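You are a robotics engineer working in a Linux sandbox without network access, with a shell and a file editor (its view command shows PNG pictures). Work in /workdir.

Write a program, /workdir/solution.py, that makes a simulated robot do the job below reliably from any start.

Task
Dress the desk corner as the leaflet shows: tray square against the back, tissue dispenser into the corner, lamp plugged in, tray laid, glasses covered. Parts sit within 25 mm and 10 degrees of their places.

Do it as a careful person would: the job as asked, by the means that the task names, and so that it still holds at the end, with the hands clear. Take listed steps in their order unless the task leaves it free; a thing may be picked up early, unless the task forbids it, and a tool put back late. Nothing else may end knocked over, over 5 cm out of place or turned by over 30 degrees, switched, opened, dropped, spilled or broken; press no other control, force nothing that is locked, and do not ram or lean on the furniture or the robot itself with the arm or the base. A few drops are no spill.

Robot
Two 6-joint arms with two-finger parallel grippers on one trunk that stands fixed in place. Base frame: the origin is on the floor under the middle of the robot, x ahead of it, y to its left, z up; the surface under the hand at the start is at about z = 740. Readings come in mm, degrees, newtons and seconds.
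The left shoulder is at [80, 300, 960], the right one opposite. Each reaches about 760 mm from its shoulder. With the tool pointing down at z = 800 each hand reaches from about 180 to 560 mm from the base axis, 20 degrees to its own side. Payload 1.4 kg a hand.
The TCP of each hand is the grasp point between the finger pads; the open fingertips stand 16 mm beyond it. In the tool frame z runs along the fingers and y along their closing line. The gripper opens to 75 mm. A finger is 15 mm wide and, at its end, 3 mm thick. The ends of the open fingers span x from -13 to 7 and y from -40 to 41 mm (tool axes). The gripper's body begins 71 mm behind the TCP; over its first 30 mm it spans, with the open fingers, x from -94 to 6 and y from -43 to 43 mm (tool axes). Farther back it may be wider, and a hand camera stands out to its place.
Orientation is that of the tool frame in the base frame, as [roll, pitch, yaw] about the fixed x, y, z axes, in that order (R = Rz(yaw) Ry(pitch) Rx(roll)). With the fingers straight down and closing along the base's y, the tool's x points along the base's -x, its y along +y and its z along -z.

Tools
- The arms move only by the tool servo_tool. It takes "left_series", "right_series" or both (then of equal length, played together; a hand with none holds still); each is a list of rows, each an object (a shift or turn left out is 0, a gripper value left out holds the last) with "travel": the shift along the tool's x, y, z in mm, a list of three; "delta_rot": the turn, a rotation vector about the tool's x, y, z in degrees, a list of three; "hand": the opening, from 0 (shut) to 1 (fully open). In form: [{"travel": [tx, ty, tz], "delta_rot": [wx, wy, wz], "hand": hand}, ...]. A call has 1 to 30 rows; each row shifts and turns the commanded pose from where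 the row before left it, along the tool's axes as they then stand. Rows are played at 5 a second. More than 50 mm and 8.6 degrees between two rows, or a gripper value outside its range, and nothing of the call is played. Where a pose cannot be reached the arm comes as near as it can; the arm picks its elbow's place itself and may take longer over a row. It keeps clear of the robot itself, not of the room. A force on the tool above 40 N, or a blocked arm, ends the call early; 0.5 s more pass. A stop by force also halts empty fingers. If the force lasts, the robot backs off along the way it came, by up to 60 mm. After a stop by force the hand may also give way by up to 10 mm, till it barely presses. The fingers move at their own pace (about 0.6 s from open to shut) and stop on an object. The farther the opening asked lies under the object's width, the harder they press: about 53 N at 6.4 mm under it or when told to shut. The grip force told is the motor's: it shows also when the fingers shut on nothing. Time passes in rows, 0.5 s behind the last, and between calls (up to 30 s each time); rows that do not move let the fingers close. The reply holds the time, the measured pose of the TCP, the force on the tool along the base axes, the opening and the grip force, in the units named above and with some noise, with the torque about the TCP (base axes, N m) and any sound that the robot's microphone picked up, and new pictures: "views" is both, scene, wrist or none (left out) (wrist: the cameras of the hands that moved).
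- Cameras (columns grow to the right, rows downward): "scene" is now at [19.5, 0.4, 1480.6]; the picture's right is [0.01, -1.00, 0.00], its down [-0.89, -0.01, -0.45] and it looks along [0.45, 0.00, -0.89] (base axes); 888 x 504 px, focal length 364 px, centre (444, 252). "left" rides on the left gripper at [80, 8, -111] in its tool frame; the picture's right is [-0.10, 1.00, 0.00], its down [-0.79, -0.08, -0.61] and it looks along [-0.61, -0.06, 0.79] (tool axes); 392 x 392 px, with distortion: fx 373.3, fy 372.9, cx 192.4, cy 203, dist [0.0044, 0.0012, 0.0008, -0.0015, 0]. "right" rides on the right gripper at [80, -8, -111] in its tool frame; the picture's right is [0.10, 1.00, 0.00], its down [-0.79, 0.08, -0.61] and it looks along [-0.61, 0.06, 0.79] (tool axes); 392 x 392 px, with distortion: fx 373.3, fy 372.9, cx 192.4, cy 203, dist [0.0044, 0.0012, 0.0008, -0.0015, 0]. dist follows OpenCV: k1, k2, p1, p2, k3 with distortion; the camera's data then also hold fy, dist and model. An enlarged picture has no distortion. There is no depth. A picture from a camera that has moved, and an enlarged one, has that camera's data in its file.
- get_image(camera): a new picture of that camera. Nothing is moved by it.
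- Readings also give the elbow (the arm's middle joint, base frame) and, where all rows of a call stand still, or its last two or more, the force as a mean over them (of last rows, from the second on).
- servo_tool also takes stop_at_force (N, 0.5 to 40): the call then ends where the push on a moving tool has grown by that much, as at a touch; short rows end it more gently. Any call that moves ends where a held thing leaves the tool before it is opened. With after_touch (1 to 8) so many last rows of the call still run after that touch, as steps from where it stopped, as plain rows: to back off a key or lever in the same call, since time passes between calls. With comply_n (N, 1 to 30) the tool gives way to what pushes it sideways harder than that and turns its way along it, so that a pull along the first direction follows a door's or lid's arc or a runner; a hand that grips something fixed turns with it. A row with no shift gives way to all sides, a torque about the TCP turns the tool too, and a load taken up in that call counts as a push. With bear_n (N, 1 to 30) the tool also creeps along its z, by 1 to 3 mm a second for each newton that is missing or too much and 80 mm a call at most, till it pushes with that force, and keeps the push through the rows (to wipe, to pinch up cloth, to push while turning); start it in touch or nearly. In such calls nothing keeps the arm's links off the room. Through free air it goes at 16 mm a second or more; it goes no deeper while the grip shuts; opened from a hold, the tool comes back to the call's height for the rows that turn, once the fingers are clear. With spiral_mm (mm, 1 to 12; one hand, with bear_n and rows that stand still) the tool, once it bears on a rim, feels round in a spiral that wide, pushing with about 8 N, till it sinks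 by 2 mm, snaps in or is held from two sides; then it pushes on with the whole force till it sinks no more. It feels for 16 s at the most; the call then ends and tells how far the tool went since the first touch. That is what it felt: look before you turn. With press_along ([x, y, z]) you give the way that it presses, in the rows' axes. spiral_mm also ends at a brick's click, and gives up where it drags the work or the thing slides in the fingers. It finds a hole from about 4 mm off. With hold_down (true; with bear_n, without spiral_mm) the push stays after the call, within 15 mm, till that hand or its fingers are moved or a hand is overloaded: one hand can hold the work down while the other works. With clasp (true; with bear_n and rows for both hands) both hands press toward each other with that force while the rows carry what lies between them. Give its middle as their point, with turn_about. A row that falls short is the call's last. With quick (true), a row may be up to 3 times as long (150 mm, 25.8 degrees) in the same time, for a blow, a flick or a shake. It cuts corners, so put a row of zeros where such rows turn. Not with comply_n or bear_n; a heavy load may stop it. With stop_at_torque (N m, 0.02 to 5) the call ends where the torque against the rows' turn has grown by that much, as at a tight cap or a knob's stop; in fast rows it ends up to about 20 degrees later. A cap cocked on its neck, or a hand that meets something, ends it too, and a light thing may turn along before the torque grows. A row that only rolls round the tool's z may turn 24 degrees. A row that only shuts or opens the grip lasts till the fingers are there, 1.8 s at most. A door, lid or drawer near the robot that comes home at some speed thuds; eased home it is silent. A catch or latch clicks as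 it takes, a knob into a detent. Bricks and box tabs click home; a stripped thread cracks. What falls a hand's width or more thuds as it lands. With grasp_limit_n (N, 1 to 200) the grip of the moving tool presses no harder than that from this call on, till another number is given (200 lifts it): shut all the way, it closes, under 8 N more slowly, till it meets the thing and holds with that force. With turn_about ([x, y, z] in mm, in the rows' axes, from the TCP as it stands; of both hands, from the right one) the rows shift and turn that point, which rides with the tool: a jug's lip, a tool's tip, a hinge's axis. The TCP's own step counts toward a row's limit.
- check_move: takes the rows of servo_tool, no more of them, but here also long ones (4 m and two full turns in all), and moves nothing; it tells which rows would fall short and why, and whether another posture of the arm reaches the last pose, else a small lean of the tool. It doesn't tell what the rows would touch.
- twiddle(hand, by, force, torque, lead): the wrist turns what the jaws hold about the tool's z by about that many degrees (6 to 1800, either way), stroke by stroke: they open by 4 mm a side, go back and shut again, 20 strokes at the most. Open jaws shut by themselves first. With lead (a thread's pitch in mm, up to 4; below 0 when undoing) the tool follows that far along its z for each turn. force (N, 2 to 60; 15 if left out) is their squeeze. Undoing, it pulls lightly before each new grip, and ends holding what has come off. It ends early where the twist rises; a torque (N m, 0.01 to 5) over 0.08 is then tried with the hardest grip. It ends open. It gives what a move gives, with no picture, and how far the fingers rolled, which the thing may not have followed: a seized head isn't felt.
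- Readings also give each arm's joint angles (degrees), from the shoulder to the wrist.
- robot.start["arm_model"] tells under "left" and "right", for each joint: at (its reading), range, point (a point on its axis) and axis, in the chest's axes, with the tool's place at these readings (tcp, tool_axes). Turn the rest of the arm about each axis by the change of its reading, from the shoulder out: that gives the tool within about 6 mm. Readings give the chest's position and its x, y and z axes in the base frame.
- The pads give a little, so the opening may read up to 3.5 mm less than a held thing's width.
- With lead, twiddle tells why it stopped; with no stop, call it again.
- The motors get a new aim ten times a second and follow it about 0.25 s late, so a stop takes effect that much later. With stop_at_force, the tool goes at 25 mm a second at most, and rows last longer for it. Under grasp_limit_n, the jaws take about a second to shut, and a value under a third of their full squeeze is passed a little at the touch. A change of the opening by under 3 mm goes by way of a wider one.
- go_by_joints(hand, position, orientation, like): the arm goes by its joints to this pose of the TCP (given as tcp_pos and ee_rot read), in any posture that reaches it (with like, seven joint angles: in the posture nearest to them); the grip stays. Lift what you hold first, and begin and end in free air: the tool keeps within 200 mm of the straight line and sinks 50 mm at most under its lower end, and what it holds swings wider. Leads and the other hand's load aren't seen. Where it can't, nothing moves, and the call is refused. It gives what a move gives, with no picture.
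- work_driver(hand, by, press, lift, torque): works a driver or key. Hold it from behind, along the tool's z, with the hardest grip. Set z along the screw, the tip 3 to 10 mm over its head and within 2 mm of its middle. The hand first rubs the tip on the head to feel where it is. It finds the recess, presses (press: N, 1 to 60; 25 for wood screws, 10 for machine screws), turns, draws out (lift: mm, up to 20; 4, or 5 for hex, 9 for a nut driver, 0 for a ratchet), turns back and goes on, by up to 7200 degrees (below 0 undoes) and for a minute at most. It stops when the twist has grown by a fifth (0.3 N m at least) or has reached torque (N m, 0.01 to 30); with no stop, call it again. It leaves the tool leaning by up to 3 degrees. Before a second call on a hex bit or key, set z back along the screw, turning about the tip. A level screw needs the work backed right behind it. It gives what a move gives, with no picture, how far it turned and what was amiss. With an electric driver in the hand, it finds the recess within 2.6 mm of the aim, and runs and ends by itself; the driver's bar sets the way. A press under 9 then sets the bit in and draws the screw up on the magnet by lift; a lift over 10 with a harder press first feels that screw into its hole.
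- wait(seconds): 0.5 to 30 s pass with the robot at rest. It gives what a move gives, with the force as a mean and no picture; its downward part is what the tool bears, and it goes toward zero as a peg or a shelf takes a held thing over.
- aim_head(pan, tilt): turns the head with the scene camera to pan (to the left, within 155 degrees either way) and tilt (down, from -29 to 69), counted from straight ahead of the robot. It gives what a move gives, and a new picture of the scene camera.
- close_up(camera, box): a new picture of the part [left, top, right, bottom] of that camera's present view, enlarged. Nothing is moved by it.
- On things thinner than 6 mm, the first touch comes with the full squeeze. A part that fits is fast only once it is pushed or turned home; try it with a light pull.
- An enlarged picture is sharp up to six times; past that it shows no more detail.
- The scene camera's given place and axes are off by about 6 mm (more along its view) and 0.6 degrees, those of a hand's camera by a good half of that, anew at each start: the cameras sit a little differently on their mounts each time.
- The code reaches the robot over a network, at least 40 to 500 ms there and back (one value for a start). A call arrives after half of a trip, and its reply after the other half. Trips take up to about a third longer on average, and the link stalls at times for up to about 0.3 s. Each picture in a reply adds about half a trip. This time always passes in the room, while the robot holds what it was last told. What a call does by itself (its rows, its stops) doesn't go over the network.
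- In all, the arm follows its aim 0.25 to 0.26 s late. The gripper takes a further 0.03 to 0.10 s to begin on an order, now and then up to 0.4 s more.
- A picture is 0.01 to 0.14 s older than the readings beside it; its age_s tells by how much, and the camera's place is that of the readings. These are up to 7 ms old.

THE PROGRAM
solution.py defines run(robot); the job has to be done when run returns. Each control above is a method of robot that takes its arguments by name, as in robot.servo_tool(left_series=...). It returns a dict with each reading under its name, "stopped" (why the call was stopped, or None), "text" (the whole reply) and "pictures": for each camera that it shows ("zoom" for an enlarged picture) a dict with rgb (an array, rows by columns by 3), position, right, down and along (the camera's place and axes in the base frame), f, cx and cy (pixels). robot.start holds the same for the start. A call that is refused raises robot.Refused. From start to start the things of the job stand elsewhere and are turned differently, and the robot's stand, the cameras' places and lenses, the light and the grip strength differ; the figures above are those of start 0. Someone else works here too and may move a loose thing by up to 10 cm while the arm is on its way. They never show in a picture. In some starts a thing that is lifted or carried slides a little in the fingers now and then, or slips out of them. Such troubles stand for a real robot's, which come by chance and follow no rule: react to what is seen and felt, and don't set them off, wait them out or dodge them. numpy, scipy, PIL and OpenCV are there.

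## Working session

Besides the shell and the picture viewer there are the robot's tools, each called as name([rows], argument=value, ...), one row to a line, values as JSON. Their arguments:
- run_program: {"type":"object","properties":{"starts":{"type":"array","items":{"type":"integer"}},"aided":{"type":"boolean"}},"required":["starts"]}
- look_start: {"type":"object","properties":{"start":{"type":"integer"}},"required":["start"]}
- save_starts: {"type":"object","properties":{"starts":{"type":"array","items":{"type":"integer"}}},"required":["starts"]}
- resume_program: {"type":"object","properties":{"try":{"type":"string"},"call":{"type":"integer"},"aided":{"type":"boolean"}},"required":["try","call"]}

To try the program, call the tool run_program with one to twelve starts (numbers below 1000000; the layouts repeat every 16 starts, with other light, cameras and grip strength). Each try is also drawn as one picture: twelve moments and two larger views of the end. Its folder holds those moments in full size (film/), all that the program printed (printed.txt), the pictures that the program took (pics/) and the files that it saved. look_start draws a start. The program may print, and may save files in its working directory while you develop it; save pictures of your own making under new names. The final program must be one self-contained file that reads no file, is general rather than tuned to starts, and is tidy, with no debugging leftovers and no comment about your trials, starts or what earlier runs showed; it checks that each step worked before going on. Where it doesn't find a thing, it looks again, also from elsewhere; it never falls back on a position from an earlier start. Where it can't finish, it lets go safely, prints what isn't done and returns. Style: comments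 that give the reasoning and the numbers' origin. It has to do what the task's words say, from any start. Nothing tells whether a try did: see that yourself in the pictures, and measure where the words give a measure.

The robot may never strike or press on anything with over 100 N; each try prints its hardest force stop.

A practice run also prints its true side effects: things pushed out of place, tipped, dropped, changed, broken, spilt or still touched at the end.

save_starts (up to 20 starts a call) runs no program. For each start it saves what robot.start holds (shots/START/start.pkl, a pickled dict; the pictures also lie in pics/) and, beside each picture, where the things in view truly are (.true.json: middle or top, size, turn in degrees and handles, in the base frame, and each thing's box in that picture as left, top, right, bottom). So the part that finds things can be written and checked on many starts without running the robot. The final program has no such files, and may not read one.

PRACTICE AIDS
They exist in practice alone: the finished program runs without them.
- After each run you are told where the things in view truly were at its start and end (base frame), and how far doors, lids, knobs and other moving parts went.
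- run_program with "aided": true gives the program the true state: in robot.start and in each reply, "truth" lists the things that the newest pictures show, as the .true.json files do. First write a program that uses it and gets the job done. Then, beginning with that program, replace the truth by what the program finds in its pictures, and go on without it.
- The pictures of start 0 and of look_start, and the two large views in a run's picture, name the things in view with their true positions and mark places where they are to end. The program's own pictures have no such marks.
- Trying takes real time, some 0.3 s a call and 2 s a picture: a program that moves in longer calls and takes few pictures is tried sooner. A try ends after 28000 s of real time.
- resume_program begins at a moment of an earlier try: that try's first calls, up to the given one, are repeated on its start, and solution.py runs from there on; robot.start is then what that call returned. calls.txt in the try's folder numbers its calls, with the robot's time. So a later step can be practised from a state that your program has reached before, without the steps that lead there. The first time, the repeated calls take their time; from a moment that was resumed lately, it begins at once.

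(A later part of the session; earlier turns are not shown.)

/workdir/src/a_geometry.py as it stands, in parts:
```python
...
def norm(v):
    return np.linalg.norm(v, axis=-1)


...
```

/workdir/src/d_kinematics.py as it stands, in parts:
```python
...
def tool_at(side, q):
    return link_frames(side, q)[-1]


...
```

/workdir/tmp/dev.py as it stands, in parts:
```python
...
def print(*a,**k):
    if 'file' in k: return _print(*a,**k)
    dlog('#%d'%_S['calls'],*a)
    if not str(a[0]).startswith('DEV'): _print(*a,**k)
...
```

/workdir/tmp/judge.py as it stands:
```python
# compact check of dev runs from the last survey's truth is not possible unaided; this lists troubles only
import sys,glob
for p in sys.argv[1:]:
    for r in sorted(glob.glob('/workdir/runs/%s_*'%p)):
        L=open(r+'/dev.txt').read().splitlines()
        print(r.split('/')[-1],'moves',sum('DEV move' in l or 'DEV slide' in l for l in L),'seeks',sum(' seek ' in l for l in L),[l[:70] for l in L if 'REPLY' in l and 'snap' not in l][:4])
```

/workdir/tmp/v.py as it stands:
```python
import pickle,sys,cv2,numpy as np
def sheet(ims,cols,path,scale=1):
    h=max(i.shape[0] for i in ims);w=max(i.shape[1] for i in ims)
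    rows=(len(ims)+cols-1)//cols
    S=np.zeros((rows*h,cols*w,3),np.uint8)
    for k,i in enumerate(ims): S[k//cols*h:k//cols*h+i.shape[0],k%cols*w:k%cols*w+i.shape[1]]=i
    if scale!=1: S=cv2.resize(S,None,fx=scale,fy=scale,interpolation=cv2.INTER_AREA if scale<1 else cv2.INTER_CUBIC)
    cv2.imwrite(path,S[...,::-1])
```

```bash
cd /workdir && cat src/c_things.py
```

```text
# ---------------------------------------------------------------------------
# The things.  Sizes were measured in calibrated close-ups; each frame stands on the thing's foot.
# ---------------------------------------------------------------------------
DESK_Z = 740.0
DESK_AREA = (-370, 350, -660, 778)  # x and y ranges of the desk top, from the foot of the socket
ROBOT_BODY = box(-300, 162, -430, 430, 600, 860)
HEAD = np.array([20.0, 0, 1480])  # about where the head camera is
OPEN = 75.0
PINCH = np.array([1.0, 0, 8])  # the middle of the fingers' ends, in the tool frame
LEANS = (-24, -12, 0, 12, 24, 36, 46)  # beyond this the hand camera comes down to the fingertips' height


def disc(r, z):
    return np.vstack([ring(r, z, ANY, 8), ring(r / 2, z, ANY, 4)])


class Grasp:
    """A way to hold a thing: the tool's pose in the thing's frame, and what the fingers do."""

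    def __init__(self, point, heading, lean, size, opening, penalty=0.0, final=True, cant=0, skew=0):
        T = hand_pose(*point, heading * DEG, lean * DEG, cant * DEG) @ shift(*-PINCH)
        tips = apply(T, [(x, y, z) for x, z in ((6.5, 15.5), (-12, 8)) for y in (-opening / 2, opening / 2)])
        self.T = shift(0, 0, max(2.5 - tips[:, 2].min(), 0)) @ T  # the fingertips stay off the desk
        # Jaws that come at the thing askew swing it round the grip as they shut.
        self.skew, self.swing = skew, shift(*point) @ turn(2, skew * DEG) @ inv(shift(*point))
        self.size, self.opening = size, opening  # the opening that it holds at, and that it comes with
        self.penalty, self.final = penalty + (lean / 60) ** 2, final  # final: fit for the last move

    def fits(self, width):
        return -6 < width - self.size < 4  # the pads give by up to 3.5 mm


class Thing:
    """Something on the desk: how it looks, its bulk, and where it is believed to be."""

    period = 2 * math.pi  # the turn after which it looks the same; 0 if it is round
    step, yaws, inset = 4, [0], 0  # a search tries places so far apart, these turns, so far from the desk's edge
    variants = [np.eye(4)]  # changes of pose that the colours can hardly tell apart
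    anchors = PALE, [(0, 0, 0)]  # a telling colour and points of one height that have it, to narrow the search
    enough = 1.3  # so much of it has to show, summed over the pictures, to be sure of it
    mimics = ()  # kinds of things of which a part looks like it
    allowance = 25  # mm that it may be off its place
    squeeze, weight, lifted = 30, 1.0, True  # the grip's force and its weight in newtons; whether it is carried
    # How far it may shift and turn in a grip: ahead, along the closing line, up; then about these.
    play = (3, 0.5, 3, 0.5 * DEG, 4 * DEG, 0.7 * DEG)
    slips = grid(range(0, 36, 7), range(-27, 28, 9))  # tried where that doesn't fit: mm sunk, degrees swung

    def __init__(self):
        self.T, self.doubt, self.homes = None, 0.0, []  # homes: the poses in which it may belong
        self.lost_at, self.snapped = None, False  # snapped: it was heard to snap into its place
        self.skin = np.vstack([solid.skin() for solid in self.solids])
        self.reach = norm(self.skin[:, :2]).max()

    def lose(self):
        self.lost_at, self.T = self.T[:3, 3], None

    def solids_at(self, T):
        return [solid.at(T) for solid in self.solids]

    def hulls(self):
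        return [solid.hull.at(self.T) for solid in self.solids]

    def guess(self, T, doubt, hulls):
        """It stands flat, so only its place and, unless it is round, its turn are in doubt."""
        return Guess(T, [doubt, doubt, 0.2, 0, 0, doubt / self.reach if self.period else 0], self.outline, hulls)


class Corner(Thing):
    """The back board and the side board; the origin is on the desk under the socket."""

    name, anchors = "desk corner", (PALE, [(-9.5, 0, 84.5)])
    variants = turn(2, np.arange(-8, 9, 4) * DEG)
    FACE = shift(-9.5, 0, 84.5) @ turn(1, -90 * DEG)  # on the socket's face, z out of it
    solids = [box(0, 20, -210, 410, 0, 165.4), box(-140, 20, 390, 410, 0, 165.4), box(-9.5, 0, -41.5, 41.5, 43, 126)]
    samples = np.vstack([spots(apply(FACE, ring(20, 0, ANY, 12)[:, :3]), PALE, 1),
                         spots(apply(FACE, ring(34, 0, ANY, 12)[:, :3]), BLACK, 1),
                         spots(grid([0], (-60, 60), (60, 83, 106)), WOOD, 1)])

    def outline(self, eye):
        h = 165.4
        holes = [placed(shift(12), ring(3.7, 0, DARK, 10))] + [placed(shift(-8, y), ring(2.9, 0, DARK, 10))
                                                               for y in (-9.5, 9.5)]
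        E = np.vstack([line((0, -210, h), (0, 390, h), (1, 0, 0), BRIGHT, 40),
                       line((0, -210, 0), (0, 390, 0), (0, 0, 1), DARK, 20),
                       line((0, -210, 0), (0, -210, h), (0, 1, 0), DARK, 14),
                       line((-140, 390, h), (0, 390, h), (0, 1, 0), BRIGHT, 12),
                       line((-140, 390, 0), (0, 390, 0), (0, 1, 0), DARK, 6),
                       placed(self.FACE, np.vstack([ring(25.6, 0, BRIGHT)] + holes)),
                       block((-9.5, -41.1, 43.4), (0, 41.1, 125.6), 1, eye, DARK, norm(eye) / 60)])
        return E[in_sight(eye, E[:, :3], [solid.hull for solid in self.solids], -2)]


class Leaflet(Thing):
    """An A3 sheet that leans back on a stand."""

    name, anchors = "leaflet", (PALE, [(-24, y, 138) for y in (-70, 0, 70)])
    step, yaws, inset = 7, np.arange(-30, 31, 3) * DEG, 120  # it faces the reader
    variants, enough = shift(0, np.arange(-140, 141, 28)), 0.9  # against the pale wall its sides hardly show
    FACE = shift(-24, 0, 138) @ turn(1, -58.6 * DEG)
    solids = [Solid(160, 210, -8, 0, T=FACE), box(-20, 97, -210, 210, 0, 135), box(-75, -20, -210, 210, 0, 45)]
    MARGIN = apply(FACE, rounded(140, 202, 0, 0, ANY, 40)[:, :3])
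    samples = np.vstack([spots(MARGIN, PALE, 0.6), spots(MARGIN, WOOD, -0.6),
                         spots(grid([-115], range(-200, 201, 40), [0]), PALE, -0.7),
                         spots(apply(FACE, grid((-140, -115), (-224, 224), [0])), PALE, -0.7)])

    def outline(self, eye):
        return placed(self.FACE, rounded(148.5, 210, 0, 0, BRIGHT, 15))


class Tray(Thing):
    name, period, anchors = "tray", math.pi, (BLACK, [(0, 0, 3)])
    step, yaws, enough = 8, np.arange(0, 180, 4) * DEG, 0.9
    FLOOR = 4.0
    bulk = Solid(133.5, 164, 0, 18, 24)
    solids = ([box(x - 7, x + 7, -156, 156, 0, 18, 6) for x in (-126.5, 126.5)]
              + [box(-126, 126, y - 7, y + 7, 0, 18, 6) for y in (-157, 157)])
    # Too large to lift by one rim, it is slid by it.  From a rim's middle it slews least.
    # The grip is high, on the lip: lower down, the sloping wall would cant the hand.
    squeeze, lifted, play = 25, False, (3, 1, 0.3, 0, 0, 3 * DEG)
    DRAG = 1.3  # its friction on the desk, in newtons
    grasps = [Grasp(apply(turn(2, side * 90 * DEG), ((129, 159.5)[side % 2], along, 16.5)), side * 90 + heading, lean,
                    11.5, 36, (along / 90) ** 2)
              for side in range(4) for along in (0, -45, 45, -90, 90) for heading in (-90, 90) for lean in LEANS[:-1]]
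    samples = np.vstack([spots(rounded(124, 155, 20, 15, ANY, 45), BLACK, 1),
                         spots(rounded(146, 177, 30, 17, ANY, 45), BLACK, -1)])

    def hulls(self):
        return [Solid(125, 156, 0, 1, 24).hull.at(self.T)] + super().hulls()

    def outline(self, eye):
        E = rounded(130, 160.5, 20.5, 14.5, DARK, 12)  # the middle of its round lip
        out = unit(np.cross(E[:, 3:6], eye - E[:, :3]))
        E[:, :3] -= 3.5 * out * np.sign((out * E[:, 6:9]).sum(1))[:, None]
        return E


class Dispenser(Thing):
    name, period, anchors = "tissue dispenser", math.pi, (PALE, [(0, 0, 58)])
    step, yaws, enough = 6, np.arange(0, 180, 5) * DEG, 1.1
    solids = [Solid(114, 54, 0, 58, 3)]
    # Too wide for the jaws, it is held by spreading the fingertips in its slot, above the tissues.
    squeeze, weight, play = 200, 2.0, (3, 1, 2, 1 * DEG, 3 * DEG, 2 * DEG)
    grasps = [Grasp((0, 0, 57.5), heading, lean, 25.6, 0) for heading in (0, 180) for lean in LEANS[:-1]]
    samples = np.vstack([spots(rounded(106, 46, 0, 58, ANY, 25), PALE, 1),
                         spots(rounded(126, 66, 0, 58, ANY, 25), PALE, -0.6)])

    def outline(self, eye):
        return np.vstack([block((-114, -54, 0), (114, 54, 58), 3.6, eye, BRIGHT, 10), ring(65.5, 58, DARK, ry=18.3)])


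class Lamp(Thing):
    """Upright, the pins along x."""

    name, anchors, mimics = "lamp", (PALE, [(0, 0, 62)]), Dispenser
    step, yaws = 3, np.arange(0, 360, 15) * DEG
    variants = turn(2, np.array([0, -15, 15, 180]) * DEG)
    solids = [Solid(14, 21, 0, 62, 4), box(-27, -14, -15, 15, 23, 55, 6), box(14, 30, -12, 12, 20, 46)]
    PINS, TIPS = 16.0, np.array([30.0, 0, 30])  # the pins' length, and the point amid their tips
    # Held in line with its pins, so that plugging doesn't twist it in the fingers.
    squeeze, weight, play = 200, 0.5, (2, 0.5, 3, 0.5 * DEG, 0.7 * DEG, 0.5 * DEG)
    slips = grid(range(0, 36, 7), [0])  # held at its middle it has no cause to swing, nor would that show from behind
    grasps = ([Grasp((0, 0, 42), heading, lean, 42, 62, final=False) for heading in (0, 180) for lean in LEANS[:-1]]
              + [Grasp((0, 0, 32), 0, lean, 42, 62) for lean in (46, 52)]
              # Close beside something, it is taken across its top, with the fingertips beside the dome.
              + [Grasp((0, 9 * side, 60), 90 * side, lean, 28, 46, 9, False) for side in (-1, 1) for lean in LEANS[:4]])
    LEVEL = Grasp((0, 0, 33), 0, 72, 42, 62)  # for the last push; on the desk there is no room for it
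    samples = np.vstack([spots(grid((-8, 0, 8), (-15, 0, 15), [62]), PALE, 1),
                         spots(grid([-20], (-6, 0, 6), (36, 44)), YELLOW, 1, (-1, 0, 0.3)),
                         spots(grid([18], (-8, 8), (36, 48)), YELLOW, -0.4, (1, 0, -0.3)),
                         spots(grid([24], (-14, 0, 14), [62]), PALE, -0.4),
                         spots(ring(52, 31, ANY, 10), PALE, -0.4)])

    def outline(self, eye):
        # The dome is half an ellipsoid: a ball's outline, squeezed.
        middle, half = np.array([-14, 0, 39]), np.array([13, 16.7, 16.7])
        toward = unit((eye - middle) / half)
        ball = ring(1, 1 / norm((eye - middle) / half), ANY, 32)
        side = unit(np.cross(toward, (1, 0, 0.01)))
        axes = np.array([side, np.cross(toward, side), toward]) * half
        dome = edges(middle + ball[:, :3] @ axes, unit(ball[:, 3:6] @ axes), unit(ball[:, 6:9] @ axes), ANY)
        parts = [dome[dome[:, 0] < -14.5]]
        for y, z, r in ((0, 43, 3.1), (-9.5, 23, 2.4), (9.5, 23, 2.4)):
            out = unit(np.cross((1, 0, 0), eye - (22, y, z)))
            parts += [line((17, y, z) + k * r * out, (28, y, z) + k * r * out, -k * out, ANY, 3) for k in (-1, 1)]
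        E = np.vstack(parts + [block((-14, -21.25, -0.3), (14, 21.25, 62.4), 5, eye, ANY, 4)])
        return E[in_sight(eye, E[:, :3], [solid.hull for solid in self.solids[:2]], -3)]


class Bottle(Thing):
    name, period, anchors = "bottle", 0, (BLUE, [(0, 0, 130)])
    solids = [cylinder(25, 0, 102), cylinder(19, 102, 113), cylinder(14, 113, 137)]
    weight = 2.2
    grasps = ([Grasp((0, 0, 82), 0, lean, 49, OPEN) for lean in LEANS + (56,)]
              + [Grasp((0, 0, 128), 0, lean, 27.6, 55, 1.5) for lean in LEANS + (56,)])
    # Samples of round things have x toward the eye.
    samples = np.vstack([spots(disc(10, 137), BLUE, 1), spots(ring(28, 132, ANY, 8), BLUE, -0.5),
                         spots(ring(24.7, 62, ANY, 5, -0.8, 1.6), PALE, 0.3),
                         spots(ring(24.7, 45, ANY, 5, -0.8, 1.6), BLUE, 0.3)])

    def outline(self, eye):
        return np.vstack([arc(13.8, 137, eye, COOL, False), arc(13.8, 122, eye, COOL), arc(22.5, 0, eye, MILKY),
                          flanks(13.8, 123, 13.8, 136, eye, COOL, 3), flanks(24.7, 10, 24.7, 80, eye, MILKY, 10),
                          arc(24.7, 75.5, eye, DARK), arc(24.7, 49.6, eye, BRIGHT), arc(24.7, 40.2, eye, COOL)])


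class Remote(Thing):
    """Keys up, x toward the red power key."""

    name, anchors = "remote", (RED, [(77.2, 12, 19), (-36.7, 13.8, 19)])
    step, yaws = 2.5, np.arange(0, 360, 4) * DEG
    solids = [Solid(88, 21, 0, 19, 4)]
    # Narrow openings and grips near an end get it away from a board; a canted or skewed hand reaches farther.
    # At a skew of 30 degrees the open jaws still clear it by 7 mm.
    squeeze = 200
    grasps = ([Grasp((x, 0, 0), heading, lean, 42, opening, (x / 45) ** 2 + 12 / (opening - 44) + abs(cant) / 3,
                     cant=cant)
               for x in (0, -30, 30, -55, 55, -78, 78) for heading in (0, 180) for lean in LEANS
               for opening, cant in ((62, 0), (52, 0), (48, 0), (48, -5), (48, 5))]
              + [Grasp((x, 0, 0), heading, lean, 42, OPEN, 5 + (x / 45) ** 2 + abs(cant) / 3, cant=cant, skew=skew)
                 for x in (0, -68, 68) for heading in (0, 180) for lean in LEANS
                 for cant in (0, -10, 10) for skew in (-30, 30)])
    # Its keys still tell it where it lies black on the black tray.
    samples = np.vstack([spots(grid((-80, -60, -50, 0, 14, 27), (-13, 13), [18]), BLACK, 1),
                         spots(rounded(104, 40, 0, 10, ANY, 30), BLACK, -0.4), spots((14.4, 0, 19), BLACK, -0.5),
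                         spots((77.2, 12, 19), RED, 0.5), spots((-36.7, 13.8, 19), RED, 0.3)])

    def outline(self, eye):
        keys = [placed(shift(x, y), rounded(hx, hy, 0, 19, kind, 4)) for x, y, hx, hy, kind in
                ((14.4, 0, 6.2, 5.8, BRIGHT), (77.2, 12, 4.3, 4.8, WARM), (-36.7, 13.8, 3.8, 3.8, WARM),
                 (-36.7, -4.4, 3.8, 3.8, WARM))]
        return np.vstack([block((-88, -21, 0), (88, 21, 18), 5, eye, DARK, 10)] + keys)


class Tumbler(Thing):
    name, period, anchors, mimics = "tumbler", 0, (GLASS, [(0, 0, 41)]), Bottle
    solids = [cylinder(27, 41, 82), cylinder(25.2, 0, 41)]
    squeeze = 15
    grasps = [Grasp((0, 0, 58), 0, lean, 52, OPEN) for lean in LEANS + (56,)]
    samples = np.vstack([spots(np.vstack([disc(18, z) for z in (2, 41, 80)]), GLASS, 1),
                         spots(grid([0], (-36, 36), (0, 27, 54, 82)), GLASS, -0.6),
                         spots(ring(33, 0, ANY, 4, -1, 2), GLASS, -0.3),
                         spots(ring(36, 82, ANY, 4, math.pi - 1, 2), GLASS, -0.3)])

    def outline(self, eye):
        return np.vstack([arc(26.9, 82, eye, MILKY, False, 16), arc(23.4, 0, eye, MILKY, True, 16),
                          flanks(23.4, 0, 26.9, 82, eye, MILKY, 12)])


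class Cover(Thing):
    name, period, anchors = "cover", 0, (PALE, [(0, 0, 17)])
    solids = [cylinder(30.5, 0, 17)]
    SEAT = 66.5  # its foot's height over that of the glass that it covers
    squeeze, weight, allowance = 5, 0.0, 15  # it is only paper
    # With the hand leaning, the camera looks straight down and the cover hides the glass.
    grasps = [Grasp((0, 0, 0), 0, lean, 60, OPEN, (max(lean, 0) / 24) ** 2 + abs(cant), not cant, cant)
              for lean in LEANS for cant in (0, -8, 8)]
    samples = np.vstack([spots(disc(26.5, 17), PALE, 1), spots(ring(42, 10, ANY, 12), PALE, -1)])

    def outline(self, eye):
        return np.vstack([ring(23.8, 17, DARK), arc(29.3, 17, eye, MILKY, False, 16), arc(30.3, 0, eye, MILKY, True, 16),
                          flanks(30.3, 1, 30.3, 15, eye, MILKY, 3)])
```

```bash
cd /workdir && sed -n 88,118p runs/054_start62/dev.txt | cut -c1-330; cat tmp/dev.py
```

```text
#269 g054 l [463. 454. 794.] d [-0.6  0.2  0. ] [-0.1 -0.   0.1]  *rem:0.8/0.7/0.8(1,-0,2,0d)
#272 g055 l [362. -59. 794.] d [ 0.9 -0.5  0.5] [-0.   0.3  0.1] n106 sh0.96 u1.5 *rem:0.6/0.7/0.8(3,-1,-1,0d) des:1.0/1.0/0.1 bot:0.3/1.0/0.1(0,-0,0) bot:0.2/0.9/0.1(0,-0,0) lam:-0.5/0.9/0.2(0,-0,-0,1d tilt90)
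#278 DEV put remote [-0.   1.  -0.4  0.1  0.2  0.1]
#282 g056 l [311. -59. 847.] d [-0.6  0.3  0.4] [-0.1  0.1 -0. ] n306 sh0.90 u1.2 des:0.9/1.0/0.4 bot:1.0/1.0/0.1(0,-0,0) bot:0.7/1.0/0.1(0,-0,0) lam:0.9/0.9/0.7(0,-0,-0,1d tilt90) rem:0.7/0.7/0.9(1,-1,0,0d)
#289 s057 tra(4,-0,-0,-0d) tis(0,-0,-0,-0d) bot(0,-0,0) bot(0,-0,0) lam(0,-0,-0,1d tilt90) cov(0,-0,1) cov(-0,-0,1) rem(0,-1,0,0d) tum(-0,0,-0) tum(0,-0,-0)
#289 DEV move right tumbler 0.0 [330.3  45.  743.9] True 2
#292 g058 r [ 252. -519.  900.] d [ 0.1 -0.1  0.4] [-0.1  0.1 -0. ] n56 sh0.96 u0.4 tum:1.0/1.0/1.0(0,-0,-0)
#294 g059 r [ 262. -531.  852.] d [ 0.1  0.1 -0. ] [-0. -0. -0.] n56 sh0.00 u0.0 tum:0.1/0.0/1.0X(82,27,-0)
#294 seek 1 0.1s tum?(0,-1,-0)
#294 the tumbler is not where it was
#303 s060 tra(4,-0,-1,-0d) tis(0,-0,-0,-0d) bot(0,-0,0) bot(0,-0,0) lam(0,-0,-0,1d tilt90) cov(0,-0,1) cov(-0,-0,1) rem(0,-1,0,0d) tum(-0,0,-0) tum(0,-1,-0)
#303 DEV move right tumbler 0.1 [330.3  45.  743.9] True 3
#306 g061 r [ 169. -528.  892.] d [ 0.1 -0.1  0.1] [-0.1  0.1  0. ] n56 sh1.00 u0.3 tum:0.9/1.0/1.0(1,-1,-0)
#308 g062 r [ 180. -549.  847.] d [0.1 0.2 0.3] [-0.1  0.1  0. ] n56 sh0.98 u0.6 tum:0.9/1.0/1.0(1,-1,0)
#313 DEV took tumbler 52.2 [-0.9 -0.4 -0.6]
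#315 g063 r [ 193. -569.  840.] d [-0.1 -0.1  0. ] [ 0.  0. -0.]  *tum:0.8/1.0/0.8(-0,0,1 tilt1)
#316 REPLY servo_tool heard: crash|stopped in row 17 (right hand): the held thing left the tool; the commanded pose is now the measured one
#316 the right arm stopped: stopped in row 17 (right hand): the held thing left the tool; the commanded pose is now the measured one
#325 seek 1 0.1s tum?(-0,0,0)
#325 s064 tra(4,-0,-1,-0d) tis(0,-0,-0,-0d) bot(0,-0,0) bot(0,-0,0) lam(0,-0,-0,1d tilt90) cov(0,-0,1) cov(-0,-0,1) rem(0,-1,0,0d) tum(-0,0,-0) tum(-0,0,0)
#325 DEV move right tumbler 3.8 [330.3  45.  743.9] True 4
#329 g065 r [ 353. -272.  872.] d [-0.4 -0.3  0.2] [0.1 0.1 0.1] n102 sh0.93 u1.0 tra:1.0/1.0/0.2(4,-0,-1,-0d) bot:0.1/1.0/0.3(0,-0,0) tum:0.8/0.5/0.5(0,0,0)
#331 g066 r [ 388. -272.  838.] d [ 0.2  0.4 -0.1] [0.  0.1 0. ] n76 sh0.99 u0.7 tra:1.0/1.0/0.1(4,-0,-1,-0d) bot:-0.3/1.0/0.2(0,-0,0) tum:0.7/0.9/0.5(0,-0,0)
#336 DEV took tumbler 52.2 [-0.6 -0.2  0.5]
#338 g067 r [ 427. -274.  840.] d [-0.3 -0.5  0. ] [0.1 0.  0. ] n52 sh0.77 u0.9 *tum:1.0/1.0/0.5(-1,-0,1) bot:-0.3/1.0/0.1(0,-0,0) tum:0.7/0.0/0.3X(-0,0,-34)
#341 g068 r [326.  40. 841.] d [ 0.5 -1.   0.2] [ 0.2  0.1 -0.1] n82 sh0.99 u1.5 *tum:0.9/0.8/0.8(-1,-1,0 tilt1) tis:0.6/1.0/0.4(-0,1,-0,-0d) bot:0.6/1.0/0.3(0,-0,0)
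#347 DEV put tumbler [-1.5  0.5  0.6  0.   0.2  0.1]
#351 g069 r [283.  -3. 885.] d [-0.4 -0.5  0.7] [-0.1  0.  -0. ] n219 sh0.94 u1.1 tra:1.0/1.0/0.2(4,-0,-1,-0d) tis:0.4/1.0/0.4(0,1,-0,-0d) bot:0.9/1.0/0.1(0,-0,0) rem:0.8/0.6/0.3(1,-1,0,-0d) tum:1.0/1.0/1.0(-0,-0,-0)
#358 seek 1 0.1s
#358 s070 tra(4,-0,-1,-0d) tis(0,-0,-0,-0d) bot(0,-0,1) bot(0,-0,0) lam(0,-0,-0,1d tilt90) cov(0,-0,1) cov(-0,-0,1) rem(0,-1,0,0d) tumMISSING tum(-0,0,-0)
#361 g071 r [ 340. -404.  949.] d [ 0.4 -0.3 -0.2] [0.1 0.3 0.1] n624 sh0.90 u1.3 des:0.2/0.9/0.2 tra:1.0/0.9/0.5(5,0,-1,0d) tis:0.6/1.0/0.7(-0,0,-0,-0d) bot:0.3/0.9/1.0(0,-0,1) bot:0.6/1.0/0.9(0,-0,0) lam:0.9/0.8/0.3(-0,-1,-0,1d tilt90) cov:1.0/1.0/0.7(-0,-1,1) rem:0.5/0.9/0.9(0,-1,0,-0d) tum:0.7/0.6/1.0(-0,0,-0)
# ---- dev harness
import pickle as _pk, time as _tm, os as _os, traceback as _tb
np.set_printoptions(linewidth=200,suppress=True,precision=1)
_NAMES={'tray':'guest tray','tissue dispenser':'tissue dispenser','bottle':'mini water bottle','lamp':'plug-in lamp','cover':'glass cover','remote':'television handset','tumbler':'small tumbler'}
_S={'n':0,'truth':[], 'calls':0}
_LOG=open('dev.txt','w')
def dlog(*a): print(*a,file=_LOG,flush=True)
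_print=print
def print(*a,**k):
    if 'file' in k: return _print(*a,**k)
    dlog('#%d'%_S['calls'],*a)
    if not str(a[0]).startswith('DEV'): _print(*a,**k)
class _Spy:
    def __init__(s,r): s._r=r; s.start=r.start; s.Refused=r.Refused
    def __getattr__(s,name):
        f=getattr(s._r,name)
        def g(**k):
            _S['calls']+=1
            r=f(**k)
            if r.get('truth'):
                new=r['truth']; _S['truth']=new+[x for x in _S['truth'] if sum(y['name']==x['name'] for y in new)<(2 if x['name'] in('mini water bottle','glass cover','small tumbler') else 1) and not any(y['name']==x['name'] and norm(np.array(y['centre'])-x['centre'])<30 for y in new)]
            _S['reply']=r
            odd=[l for l in r.get('text','').splitlines() if not l.startswith(('left_','right_','chest','head','time','taken','left joints allow','right joints allow','truth'))]
            if (odd and name!='close_up') or r.get('stopped'): dlog('#%d'%_S['calls'],'REPLY',name,'|'.join(odd)[:300])
            return r
        return g
def _terr(t):
    tr=[x for x in _S['truth'] if x['name']==_NAMES.get(t.name)]
    if not tr or t.T is None: return ''
    mid=apply(t.T,(1.6 if t.name=='lamp' else 0,0,(t.skin[:,2].max())/2))
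    x=min(tr,key=lambda x:norm(np.array(x['centre'])-mid))
    s='(%.0f,%.0f,%.0f'%tuple(mid-x['centre'])
    if t.period: s+=',%.0fd'%(wrap(yaw_of(t.T)-(x['yaw']+(0 if t.name.startswith('tis') else 90))*DEG,t.period)/DEG)
    return s+(' tilt%d'%x['tilt'] if x.get('tilt') else '')+')'
def _draw(v,desk,things,k=1):
    im=cv2.resize(v.rgb,None,fx=k,fy=k,interpolation=cv2.INTER_CUBIC)
    for t in things:
        if t.T is None: continue
        for u in (v.project(t.guess(t.T,1,desk.hulls(t)).edges_in(v)[:,:3])+.5)*k-.5: cv2.circle(im,(int(u[0]*16),int(u[1]*16)),16,(255,0,0),-1,cv2.LINE_AA,4)
    return im
def _state(desk): return [(t.name,None if t.T is None else t.T.copy(),t.doubt) for t in [desk.corner,desk.leaflet]+desk.loose]
def _armstate(arm,desk): return dict({k:getattr(arm,k) for k in('side','errors','covariance','hold','first_hold','q','mount','reading','width','aim','load')},held=desk.loose.index(arm.held) if arm.held else None,grasp=arm.held.grasps.index(arm.grasp) if arm.held and arm.grasp in arm.held.grasps else None)
_g=Desk.glance
def _glance(self,arm,*a,**k):
    n=_S['n']=_S['n']+1; before=_state(self); ab=_armstate(arm,self); T0=arm.T; self.last_hand=None
    view,S=_g(self,arm,*a,**k); h=self.last_hand; d=twist_of(inv(T0)@arm.T)
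    _pk.dump(dict(pic=_S['reply'].get('pictures',{}).get(arm.side),reply={k:v for k,v in _S['reply'].items() if k not in('pictures','truth')},state=before,after=_state(self),arm=ab,truth=_S['truth'],wood=dict(self.wood)),open('g%03d.pkl'%n,'wb'))
    cv2.imwrite('g%03d.jpg'%n,_draw(view,self,self.known(),1.5)[...,::-1])
    dlog('#%d'%_S['calls'],'g%03d'%n,arm.side[0],arm.T[:3,3].round(),'d',d[:3],d[3:]/DEG,'n%d sh%.2f u%.1f'%(h.seen,h.share,norm(h.u)) if h else '',*['%s%s:%.1f/%.1f/%.1f%s'%('*' if t is arm.held else '',t.name[:3],s.colour,s.guess.share,s.visible,_terr(t) if s.stays else 'X'+_terr(t)) for t,s in S.items() if s.visible>.3 or s.guess.seen>12 or t is arm.held])
    return view,S
Desk.glance=_glance
_sm=Desk.seek
def _seek(self,views,things,doubt):
    t0=_tm.process_time(); r=_sm(self,views,things,doubt)
    if things: dlog('#%d'%_S['calls'],'seek %d %.1fs'%(len(views),_tm.process_time()-t0),*['%s%s%s'%(t.name[:3],'?' if t in r else '!',(_terr(t) or str(t.T[:2,3].round())).replace(' tilt90','')) for t in things if t.T is not None])
    return r
Desk.seek=_seek
_snd=Arm.send
_MOV=[]
def _send(self,poses,*a,**k):
    q0,c0=self.q,joints_for(self.side,self.aim)[0]
    try: return _snd(self,poses,*a,**k)
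    finally: _MOV.append(dict(n=_S['calls'],side=self.side,q0=q0,c0=c0,c=joints_for(self.side,poses)[0],q=self.q,held=self.held and self.held.name,k=k))
Arm.send=_send
_s=Desk.survey
def _survey(self,*a,**k):
    n=_S['n']=_S['n']+1; before=_state(self); tr=[]; oc=self.robot.close_up
    def cu(**k):
        r=oc(**k); tr.extend(r.get('truth') or []); return r
    self.robot.__dict__['close_up']=cu
    try: view=_s(self,*a,**k)
    finally: del self.robot.__dict__['close_up']
    _S['truth']=tr
    _pk.dump(dict(rgb=view.rgb,f=view.f,centre=view.centre,T=view.T,state=before,after=_state(self),truth=tr,wood=dict(self.wood)),open('s%03d.pkl'%n,'wb'))
    cv2.imwrite('s%03d.jpg'%n,_draw(view,self,self.known())[100:850,100:1676,::-1])
    dlog('#%d'%_S['calls'],'s%03d'%n,*['%s%s'%(t.name[:3],'MISSING' if t.T is None else _terr(t) or '-') for t in self.loose])
    return view
Desk.survey=_survey
if 'run' in globals():
    _run=run
    def run(robot):
        t=_tm.process_time()
        try: _run(_Spy(robot))
        except Exception: print(_tb.format_exc()[-1500:])
        _pk.dump(_MOV,open('mov.pkl','wb')); print('calls',_S['calls'],'cpu %.0f'%(_tm.process_time()-t))
```

```bash
cd /workdir && cat tmp/off.py; cat > tmp/t62.py <<'E'
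import sys,pickle,numpy as np
sys.path.insert(0,'tmp')
from off import *
np.set_printoptions(suppress=True,precision=0,linewidth=200)
for run,ns in (('054_start62',[316]),):
    M=pickle.load(open(f'runs/{run}/mov.pkl','rb'))
    for m in M:
        if m['n'] in ns:
            print(m['n'],m['held'],len(m['c']))
            print(tool_at(m['side'],m['c'])[:,:3,3])
            print('end',tool_at(m['side'],m['q'])[:3,3])
E
python3 tmp/t62.py; grep -n "left the tool" runs/05*/dev.txt runs/04*/dev.txt | grep REPLY | cut -c1-170
```

```text
import sys,pickle,time,glob;sys.path.insert(0,'/workdir/tmp')
from v import *
exec(''.join(open(f).read() for f in sorted(glob.glob('/workdir/src/[a-z]_*.py'))))
np.set_printoptions(linewidth=200,suppress=True,precision=2)
def rundir(r): return glob.glob('/workdir/runs/%03d_*'%r)[0] if isinstance(r,int) else '/workdir/runs/'+r
class FakeRobot:
    def __init__(s,pic=None): s.pic=pic
    def get_image(s,camera): return {'pictures':{camera:s.pic}}
def mkdesk(state,wood={}):
    d=Desk(None)
    for t,(n,T,doubt) in zip([d.corner,d.leaflet]+d.loose,state): t.T,t.doubt=T,doubt
    d.wood=dict(wood); return d
def mkarm(side,robot=None):
    class R: start={side+'_tcp_pos':[300,300*SIDES[side],1030],side+'_ee_rot':[180,0,180],side+'_grip_width':75}
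    a=Arm(R,side); a.robot=robot; return a
def load_g(r,n,key='state'):
    G=pickle.load(open(rundir(r)+'/g%03d.pkl'%n,'rb')); d=mkdesk(G[key],G['wood']); a=mkarm(G['arm']['side'],FakeRobot(G['pic']))
    a.__dict__.update(G['arm'])
    if a.first_hold is None: a.first_hold=a.hold
    def send(*x,**k):
        if 'reply' in G: a.read(G['reply'])
        return {'pictures':{a.side:G['pic']}}
    a.send=send
    if a.held is not None: a.held=d.loose[a.held]; a.grasp=a.held.grasps[a.grasp] if a.grasp<len(a.held.grasps) else a.held.grasps[0]
    return d,a,G
def load_s(r,n,key='state'):
    G=pickle.load(open(rundir(r)+'/s%03d.pkl'%n,'rb')); d=mkdesk(G[key],G['wood']); T=G['T']
    v=View(dict(rgb=G['rgb'],f=G['f'],cx=G['centre'][0]+.5,cy=G['centre'][1]+.5,position=T[:3,3],right=T[:3,0],down=T[:3,1],along=T[:3,2])); v.wood=G['wood']['scene']; d.scene_pose=T
    return d,v,G
def draw(v,desk,things,k=1,samples=False):
    im=cv2.resize(v.rgb,None,fx=k,fy=k,interpolation=cv2.INTER_CUBIC)
    for t in things:
        if t.T is None: continue
        for u in (v.project(t.guess(t.T,1,desk.hulls(t)).edges_in(v)[:,:3])+.5)*k-.5: cv2.circle(im,(int(u[0]*16),int(u[1]*16)),16,(255,0,0),-1,cv2.LINE_AA,4)
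        if samples:
            for u,s in zip((v.project(apply(facing(v,t,t.T[None])[0],t.samples[:,:3]))+.5)*k-.5,t.samples): cv2.circle(im,(int(u[0]*16),int(u[1]*16)),24,(0,255,0) if s[4]>0 else (0,0,255),-1,cv2.LINE_AA,4)
    return im
316 tumbler 64
[[ 199. -557.  847.]
 [ 199. -552.  852.]
 [ 199. -548.  856.]
 [ 199. -543.  861.]
 [ 198. -538.  866.]
 [ 198. -532.  871.]
 [ 198. -526.  877.]
 [ 198. -520.  883.]
 [ 198. -513.  889.]
 [ 199. -506.  896.]
 [ 203. -499.  903.]
 [ 209. -492.  909.]
 [ 216. -486.  912.]
 [ 223. -480.  914.]
 [ 230. -474.  914.]
 [ 238. -468.  914.]
 [ 247. -461.  914.]
 [ 255. -455.  915.]
 [ 265. -447.  915.]
 [ 274. -439.  915.]
 [ 283. -429.  916.]
 [ 293. -419.  915.]
 [ 302. -408.  915.]
 [ 311. -396.  915.]
 [ 319. -383.  915.]
 [ 327. -369.  915.]
 [ 335. -353.  914.]
 [ 341. -337.  914.]
 [ 347. -320.  914.]
 [ 352. -302.  913.]
 [ 355. -284.  913.]
 [ 358. -265.  913.]
 [ 359. -246.  912.]
 [ 359. -226.  912.]
 [ 357. -207.  911.]
 [ 355. -188.  911.]
 [ 351. -169.  911.]
 [ 346. -150.  910.]
 [ 340. -132.  910.]
 [ 333. -114.  909.]
 [ 325.  -98.  909.]
 [ 317.  -82.  908.]
 [ 308.  -67.  907.]
 [ 299.  -53.  907.]
 [ 289.  -40.  906.]
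 [ 280.  -27.  905.]
 [ 272.  -16.  903.]
 [ 263.   -5.  901.]
 [ 256.    5.  899.]
 [ 251.   14.  896.]
 [ 250.   23.  891.]
 [ 255.   31.  884.]
 [ 265.   34.  878.]
 [ 274.   36.  873.]
 [ 282.   37.  868.]
 [ 290.   37.  865.]
 [ 297.   38.  861.]
 [ 304.   38.  858.]
 [ 311.   38.  855.]
 [ 317.   38.  853.]
 [ 323.   37.  850.]
 [ 329.   37.  848.]
 [ 335.   36.  846.]
 [ 335.   36.  846.]]
end [ 232. -473.  914.]
runs/051_start46/dev.txt:70:#213 REPLY servo_tool stopped in row 7 (right hand): the held thing left the tool; the commanded pose is now the measured one
runs/051_start47/dev.txt:87:#271 REPLY servo_tool stopped in row 22 (right hand): the held thing left the tool; the commanded pose is now the measured one
runs/051_start48/dev.txt:86:#263 REPLY servo_tool stopped in row 13 (left hand): the held thing left the tool; the commanded pose is now the measured one
runs/054_start61/dev.txt:117:#356 REPLY servo_tool stopped in row 16 (right hand): the held thing left the tool; the commanded pose is now the measured one
runs/054_start62/dev.txt:104:#316 REPLY servo_tool heard: crash|stopped in row 17 (right hand): the held thing left the tool; the commanded pose is now the measured one
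```

View /workdir/runs/054_start62/s064.jpg

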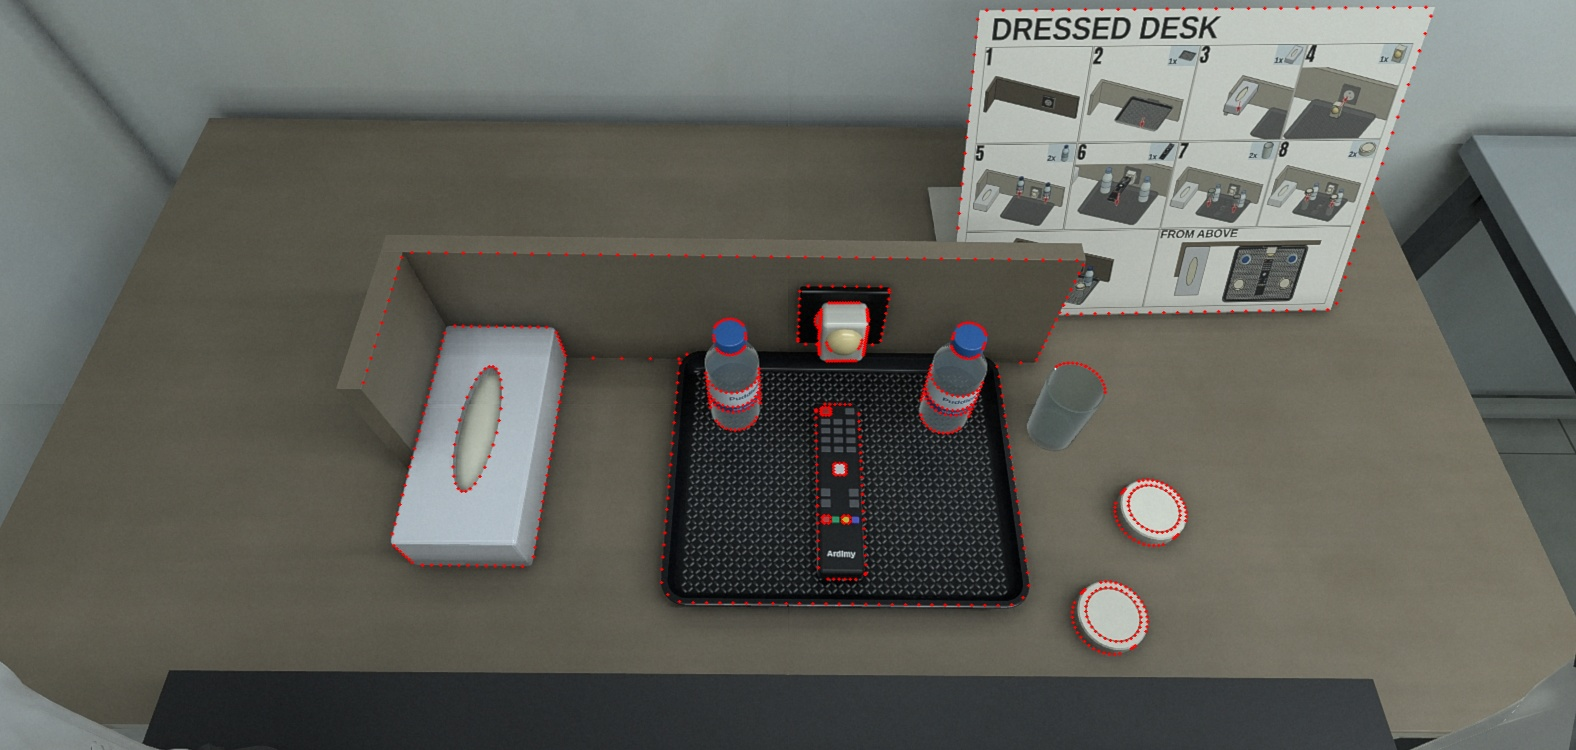

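```bash
cd /workdir && cat > tmp/theight.py <<'E'
import sys,pickle,numpy as np,glob
sys.path.insert(0,'tmp')
from off import *
from collections import defaultdict
H=defaultdict(list)
for pat in sys.argv[1:]:
  for f in sorted(glob.glob(f'runs/{pat}_*/mov.pkl')):
    for m in pickle.load(open(f,'rb')):
        if m['held'] and m['held']!='tray' and len(m['c'])>=8:
            P=tool_at(m['side'],m['c'])[:,:3,3]
            if norm(P[-1,:2]-P[0,:2])>60: H[m['held']].append((P[:,2].max()-P[0,2]+35,len(P),(P[:,2]-P[0,2]+35).mean()))
for k,v in H.items():
    v=np.array(v); print(k,len(v),'max h pct',np.percentile(v[:,0],[10,25,50,75,90,100]).round(),'mean h',v[:,2].mean().round(),'rows',v[:,1].mean().round())
E
python3 tmp/theight.py 051 054; sed -n 112,124p runs/054_start61/dev.txt | cut -c1-220; cat tmp/tplan.py
```

```text
tissue dispenser 18 max h pct [ 35.  37.  39.  46. 202. 225.] mean h 53.0 rows 20.0
lamp 34 max h pct [ 35.  38. 112. 154. 197. 214.] mean h 77.0 rows 39.0
bottle 48 max h pct [ 40.  44.  66. 111. 127. 212.] mean h 59.0 rows 33.0
remote 34 max h pct [ 36.  88. 202. 209. 212. 218.] mean h 108.0 rows 56.0
tumbler 47 max h pct [ 39.  42.  57.  73. 100. 120.] mean h 51.0 rows 41.0
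cover 42 max h pct [ 98. 109. 113. 130. 133. 134.] mean h 96.0 rows 48.0
#344 DEV move right tumbler 0.0 [330.7 -14.9 744. ] True 2
#348 g066 r [ 258. -342.  902.] d [ 0.7  0.5 -0.2] [-0.   0.1 -0. ] n80 sh0.96 u0.8 cov:1.0/1.0/0.4(1,0,1) tum:1.0/0.9/1.0(0,-0,-0)
#350 g067 r [ 275. -347.  855.] d [ 0.3  0.2 -0.1] [0. 0. 0.] n71 sh0.92 u0.2 cov:1.0/1.0/0.2(1,0,1) tum:1.0/0.9/1.0(0,-0,-0)
#353 DEV took tumbler 51.8 [0.5 0.2 0.2]
#355 g068 r [ 293. -353.  841.] d [ 0.  -0.  -0.1] [-0.  0.  0.]  *tum:0.9/0.9/0.8(-0,1,0)
#356 REPLY servo_tool stopped in row 16 (right hand): the held thing left the tool; the commanded pose is now the measured one
#356 the right arm stopped: stopped in row 16 (right hand): the held thing left the tool; the commanded pose is now the measured one
#366 seek 1 0.1s tum?(-0,-0,-0)
#366 s069 tra(2,0,-0,-0d) tis(1,-0,-0,-0d) bot(0,-0,0) bot(0,-0,1) lam(1,0,-0,-1d tilt90) cov(0,0,1) cov(0,0,1) rem(0,-0,0,0d) tum(-0,-0,-0) tum(0,-0,0)
#366 DEV move right tumbler 0.1 [330.7 -14.9 744. ] True 3
#370 g070 r [ 288. -302.  901.] d [ 0.1 -0.  -0.3] [ 0.   0.1 -0. ] n56 sh1.00 u0.5 tum:1.0/1.0/1.0(-0,-0,-0)
#372 g071 r [ 305. -303.  855.] d [0.1 0.5 0.4] [-0.   0.1  0. ] n56 sh1.00 u0.9 tum:1.0/1.0/1.0(-0,-1,0)
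#374 DEV took tumbler 51.1 [-0.5  0.5 -0.3]
from off import *
LAYS=pickle.load(open('/workdir/tmp/lays.pkl','rb'))
def mv(a,T): a.reading=T; a.q=joints_for(a.side,T)[0]
def layout(s):
    d=Desk(None); d.scene_pose=shift(19,0,1480)
    for t,T in zip([d.corner,d.leaflet]+d.loose,LAYS[s] if isinstance(s,int) else s): t.T=T.copy()
    j=Job.__new__(Job); j.desk=d; j.arms=[mkarm(x) for x in SIDES]
    for a in j.arms: a.mount=twist([80.5,8*SIDES[a.side],-110.6,*((-.4967,-.5476,1.6016) if a.side=='left' else (-.5337,-.4841,1.4154))]); mv(a,tool_at(a.side,a.parked))
    j.list_steps(); return j
def sim(s):
    j=layout(s); d=j.desk; out=[]
    def transfer(move,step=None):
        a,t,g=move.arm,move.thing,move.grasp
        a.width=g.opening; mv(a,tool_at(a.side,a.parked)); T=t.T@turn(2,move.take_turn)@g.swing@g.T; H=plan_approach(a,T,apply(T,PINCH),d.solids(t)); note=''
        try:
            plan_route(a,H,d.solids()); mv(a,tool_at(a.side,a.postures(shift(0,0,LIFT)@T,2)[0])); a.held,a.hold,a.width=t,inv(g.T),g.size
            P=shift(-75)@move.place if move.final and t is d.lamp else shift(-14,-14,LIFT)@move.place if move.final and t is d.dispenser else shift(0,0,LIFT+15*(t in d.covers))@move.place
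            q=plan_route(a,P@g.T,d.solids(t)); note='^%d'%((tool_at(a.side,q)@a.hold)[:,2,3].max()-740)
        except Trouble as e: note='!!'+str(e)
        a.held=None; t.T=move.place
        out.append('%s%s:%s g%d c%.0f%s'%(a.side[0].upper(),'' if move.final else '(%d,%d)'%tuple(move.place[:2,3]),t.name[:3],t.grasps.index(g),move.cost,note))
    j.transfer=transfer
    class Done(Exception): pass
    def take(arm,tray,grasp):
        way,_=plan_slide(d); c=grasp_costs(arm,tray,[grasp],way,d.solids(tray))[0][:,0]; n=np.r_[c,np.inf].argmax(); tray.T=way[n-1]; out.append('%s:tray%s n%d c%.0f'%(arm.side[0].upper(),grasp.T[:2,3].round(),n,c[:n].max())); raise Done
    j.take=take
    t0=time.time()
    while True:
        step=next((x for x in j.steps if not x.done() and x.tries<6),None)
        if step is None: break
        step.tries+=1
        try: j.work_on(step)
        except Done: pass
        except Trouble as e: out.append('!!'+str(e)); step.tries=9
    _p(s,'%.0fs'%(time.time()-t0),' | '.join(out))
_p=print
if __name__=='__main__':
    import off; off.print=lambda *a:None
    for s in map(int,sys.argv[1:]): sim(s)
```

```bash
cd /workdir && python3 tmp/judge.py 051 2>&1 | cut -c1-200 | tail -14; sed -n 84,92p runs/051_start48/dev.txt | cut -c1-240; tail -3 runs/051_start48/dev.txt | cut -c1-240
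```

```text
051_start40 moves 11 seeks 1 []
051_start41 moves 13 seeks 6 []
051_start43 moves 12 seeks 1 []
051_start45 moves 6 seeks 5 []
051_start46 moves 13 seeks 3 ['#213 REPLY servo_tool stopped in row 7 (right hand): the held thing le']
051_start47 moves 8 seeks 133 ['#271 REPLY servo_tool stopped in row 22 (right hand): the held thing l']
051_start48 moves 13 seeks 3 ['#263 REPLY servo_tool stopped in row 13 (left hand): the held thing le']
051_start50 moves 11 seeks 1 []
051_start51 moves 10 seeks 1 []
051_start52 moves 10 seeks 12 []
051_start53 moves 13 seeks 2 []
051_start54 moves 12 seeks 1 []
#260 DEV took remote 41.4 [-2.3 -0.3  4.3]
#262 g051 l [372. 574. 794.] d [ 0.  -0.   0.1] [-0.  -0.   0.1]  *rem:0.6/0.9/0.7(1,-0,2,0d)
#263 REPLY servo_tool stopped in row 13 (left hand): the held thing left the tool; the commanded pose is now the measured one
#263 the left arm stopped: stopped in row 13 (left hand): the held thing left the tool; the commanded pose is now the measured one
#273 seek 1 0.2s rem?(1,0,0,-0d)
#273 s052 tra(4,1,-0,-0d) tis(0,0,-0,-0d) bot(1,1,0) bot(1,-0,0) lam(0,1,-0,0d tilt91) cov(1,-0,1) cov(1,0,1) rem(1,0,0,-0d) tum(0,0,-0) tum(0,-1,-0)
#273 DEV move left remote 9.4 [330.6 555.3 740. ] False 40
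#276 g053 l [338. 557. 858.] d [-0.1 -0.5 -1.5] [ 0.  -0.1  0. ] n70 sh0.96 u1.4 rem:1.0/1.0/0.8(0,1,0,-0d)
#278 g054 l [338. 558. 807.] d [ 0.3 -0.1 -0. ] [ 0.   0.1 -0. ] n70 sh0.91 u0.5 rem:1.0/0.9/0.8(1,1,0,-0d)
#469 s092 tra(4,0,-0,-0d) tis(0,0,-1,-0d) bot(1,1,0) bot(1,-0,0) lam(0,1,-0,0d tilt91) cov(0,0,-1) cov(1,1,-1) rem(0,1,0,-0d) tum(0,1,-0) tum(1,-0,-0)
#469 The desk corner is dressed.
#469 calls 469 cpu 81
```

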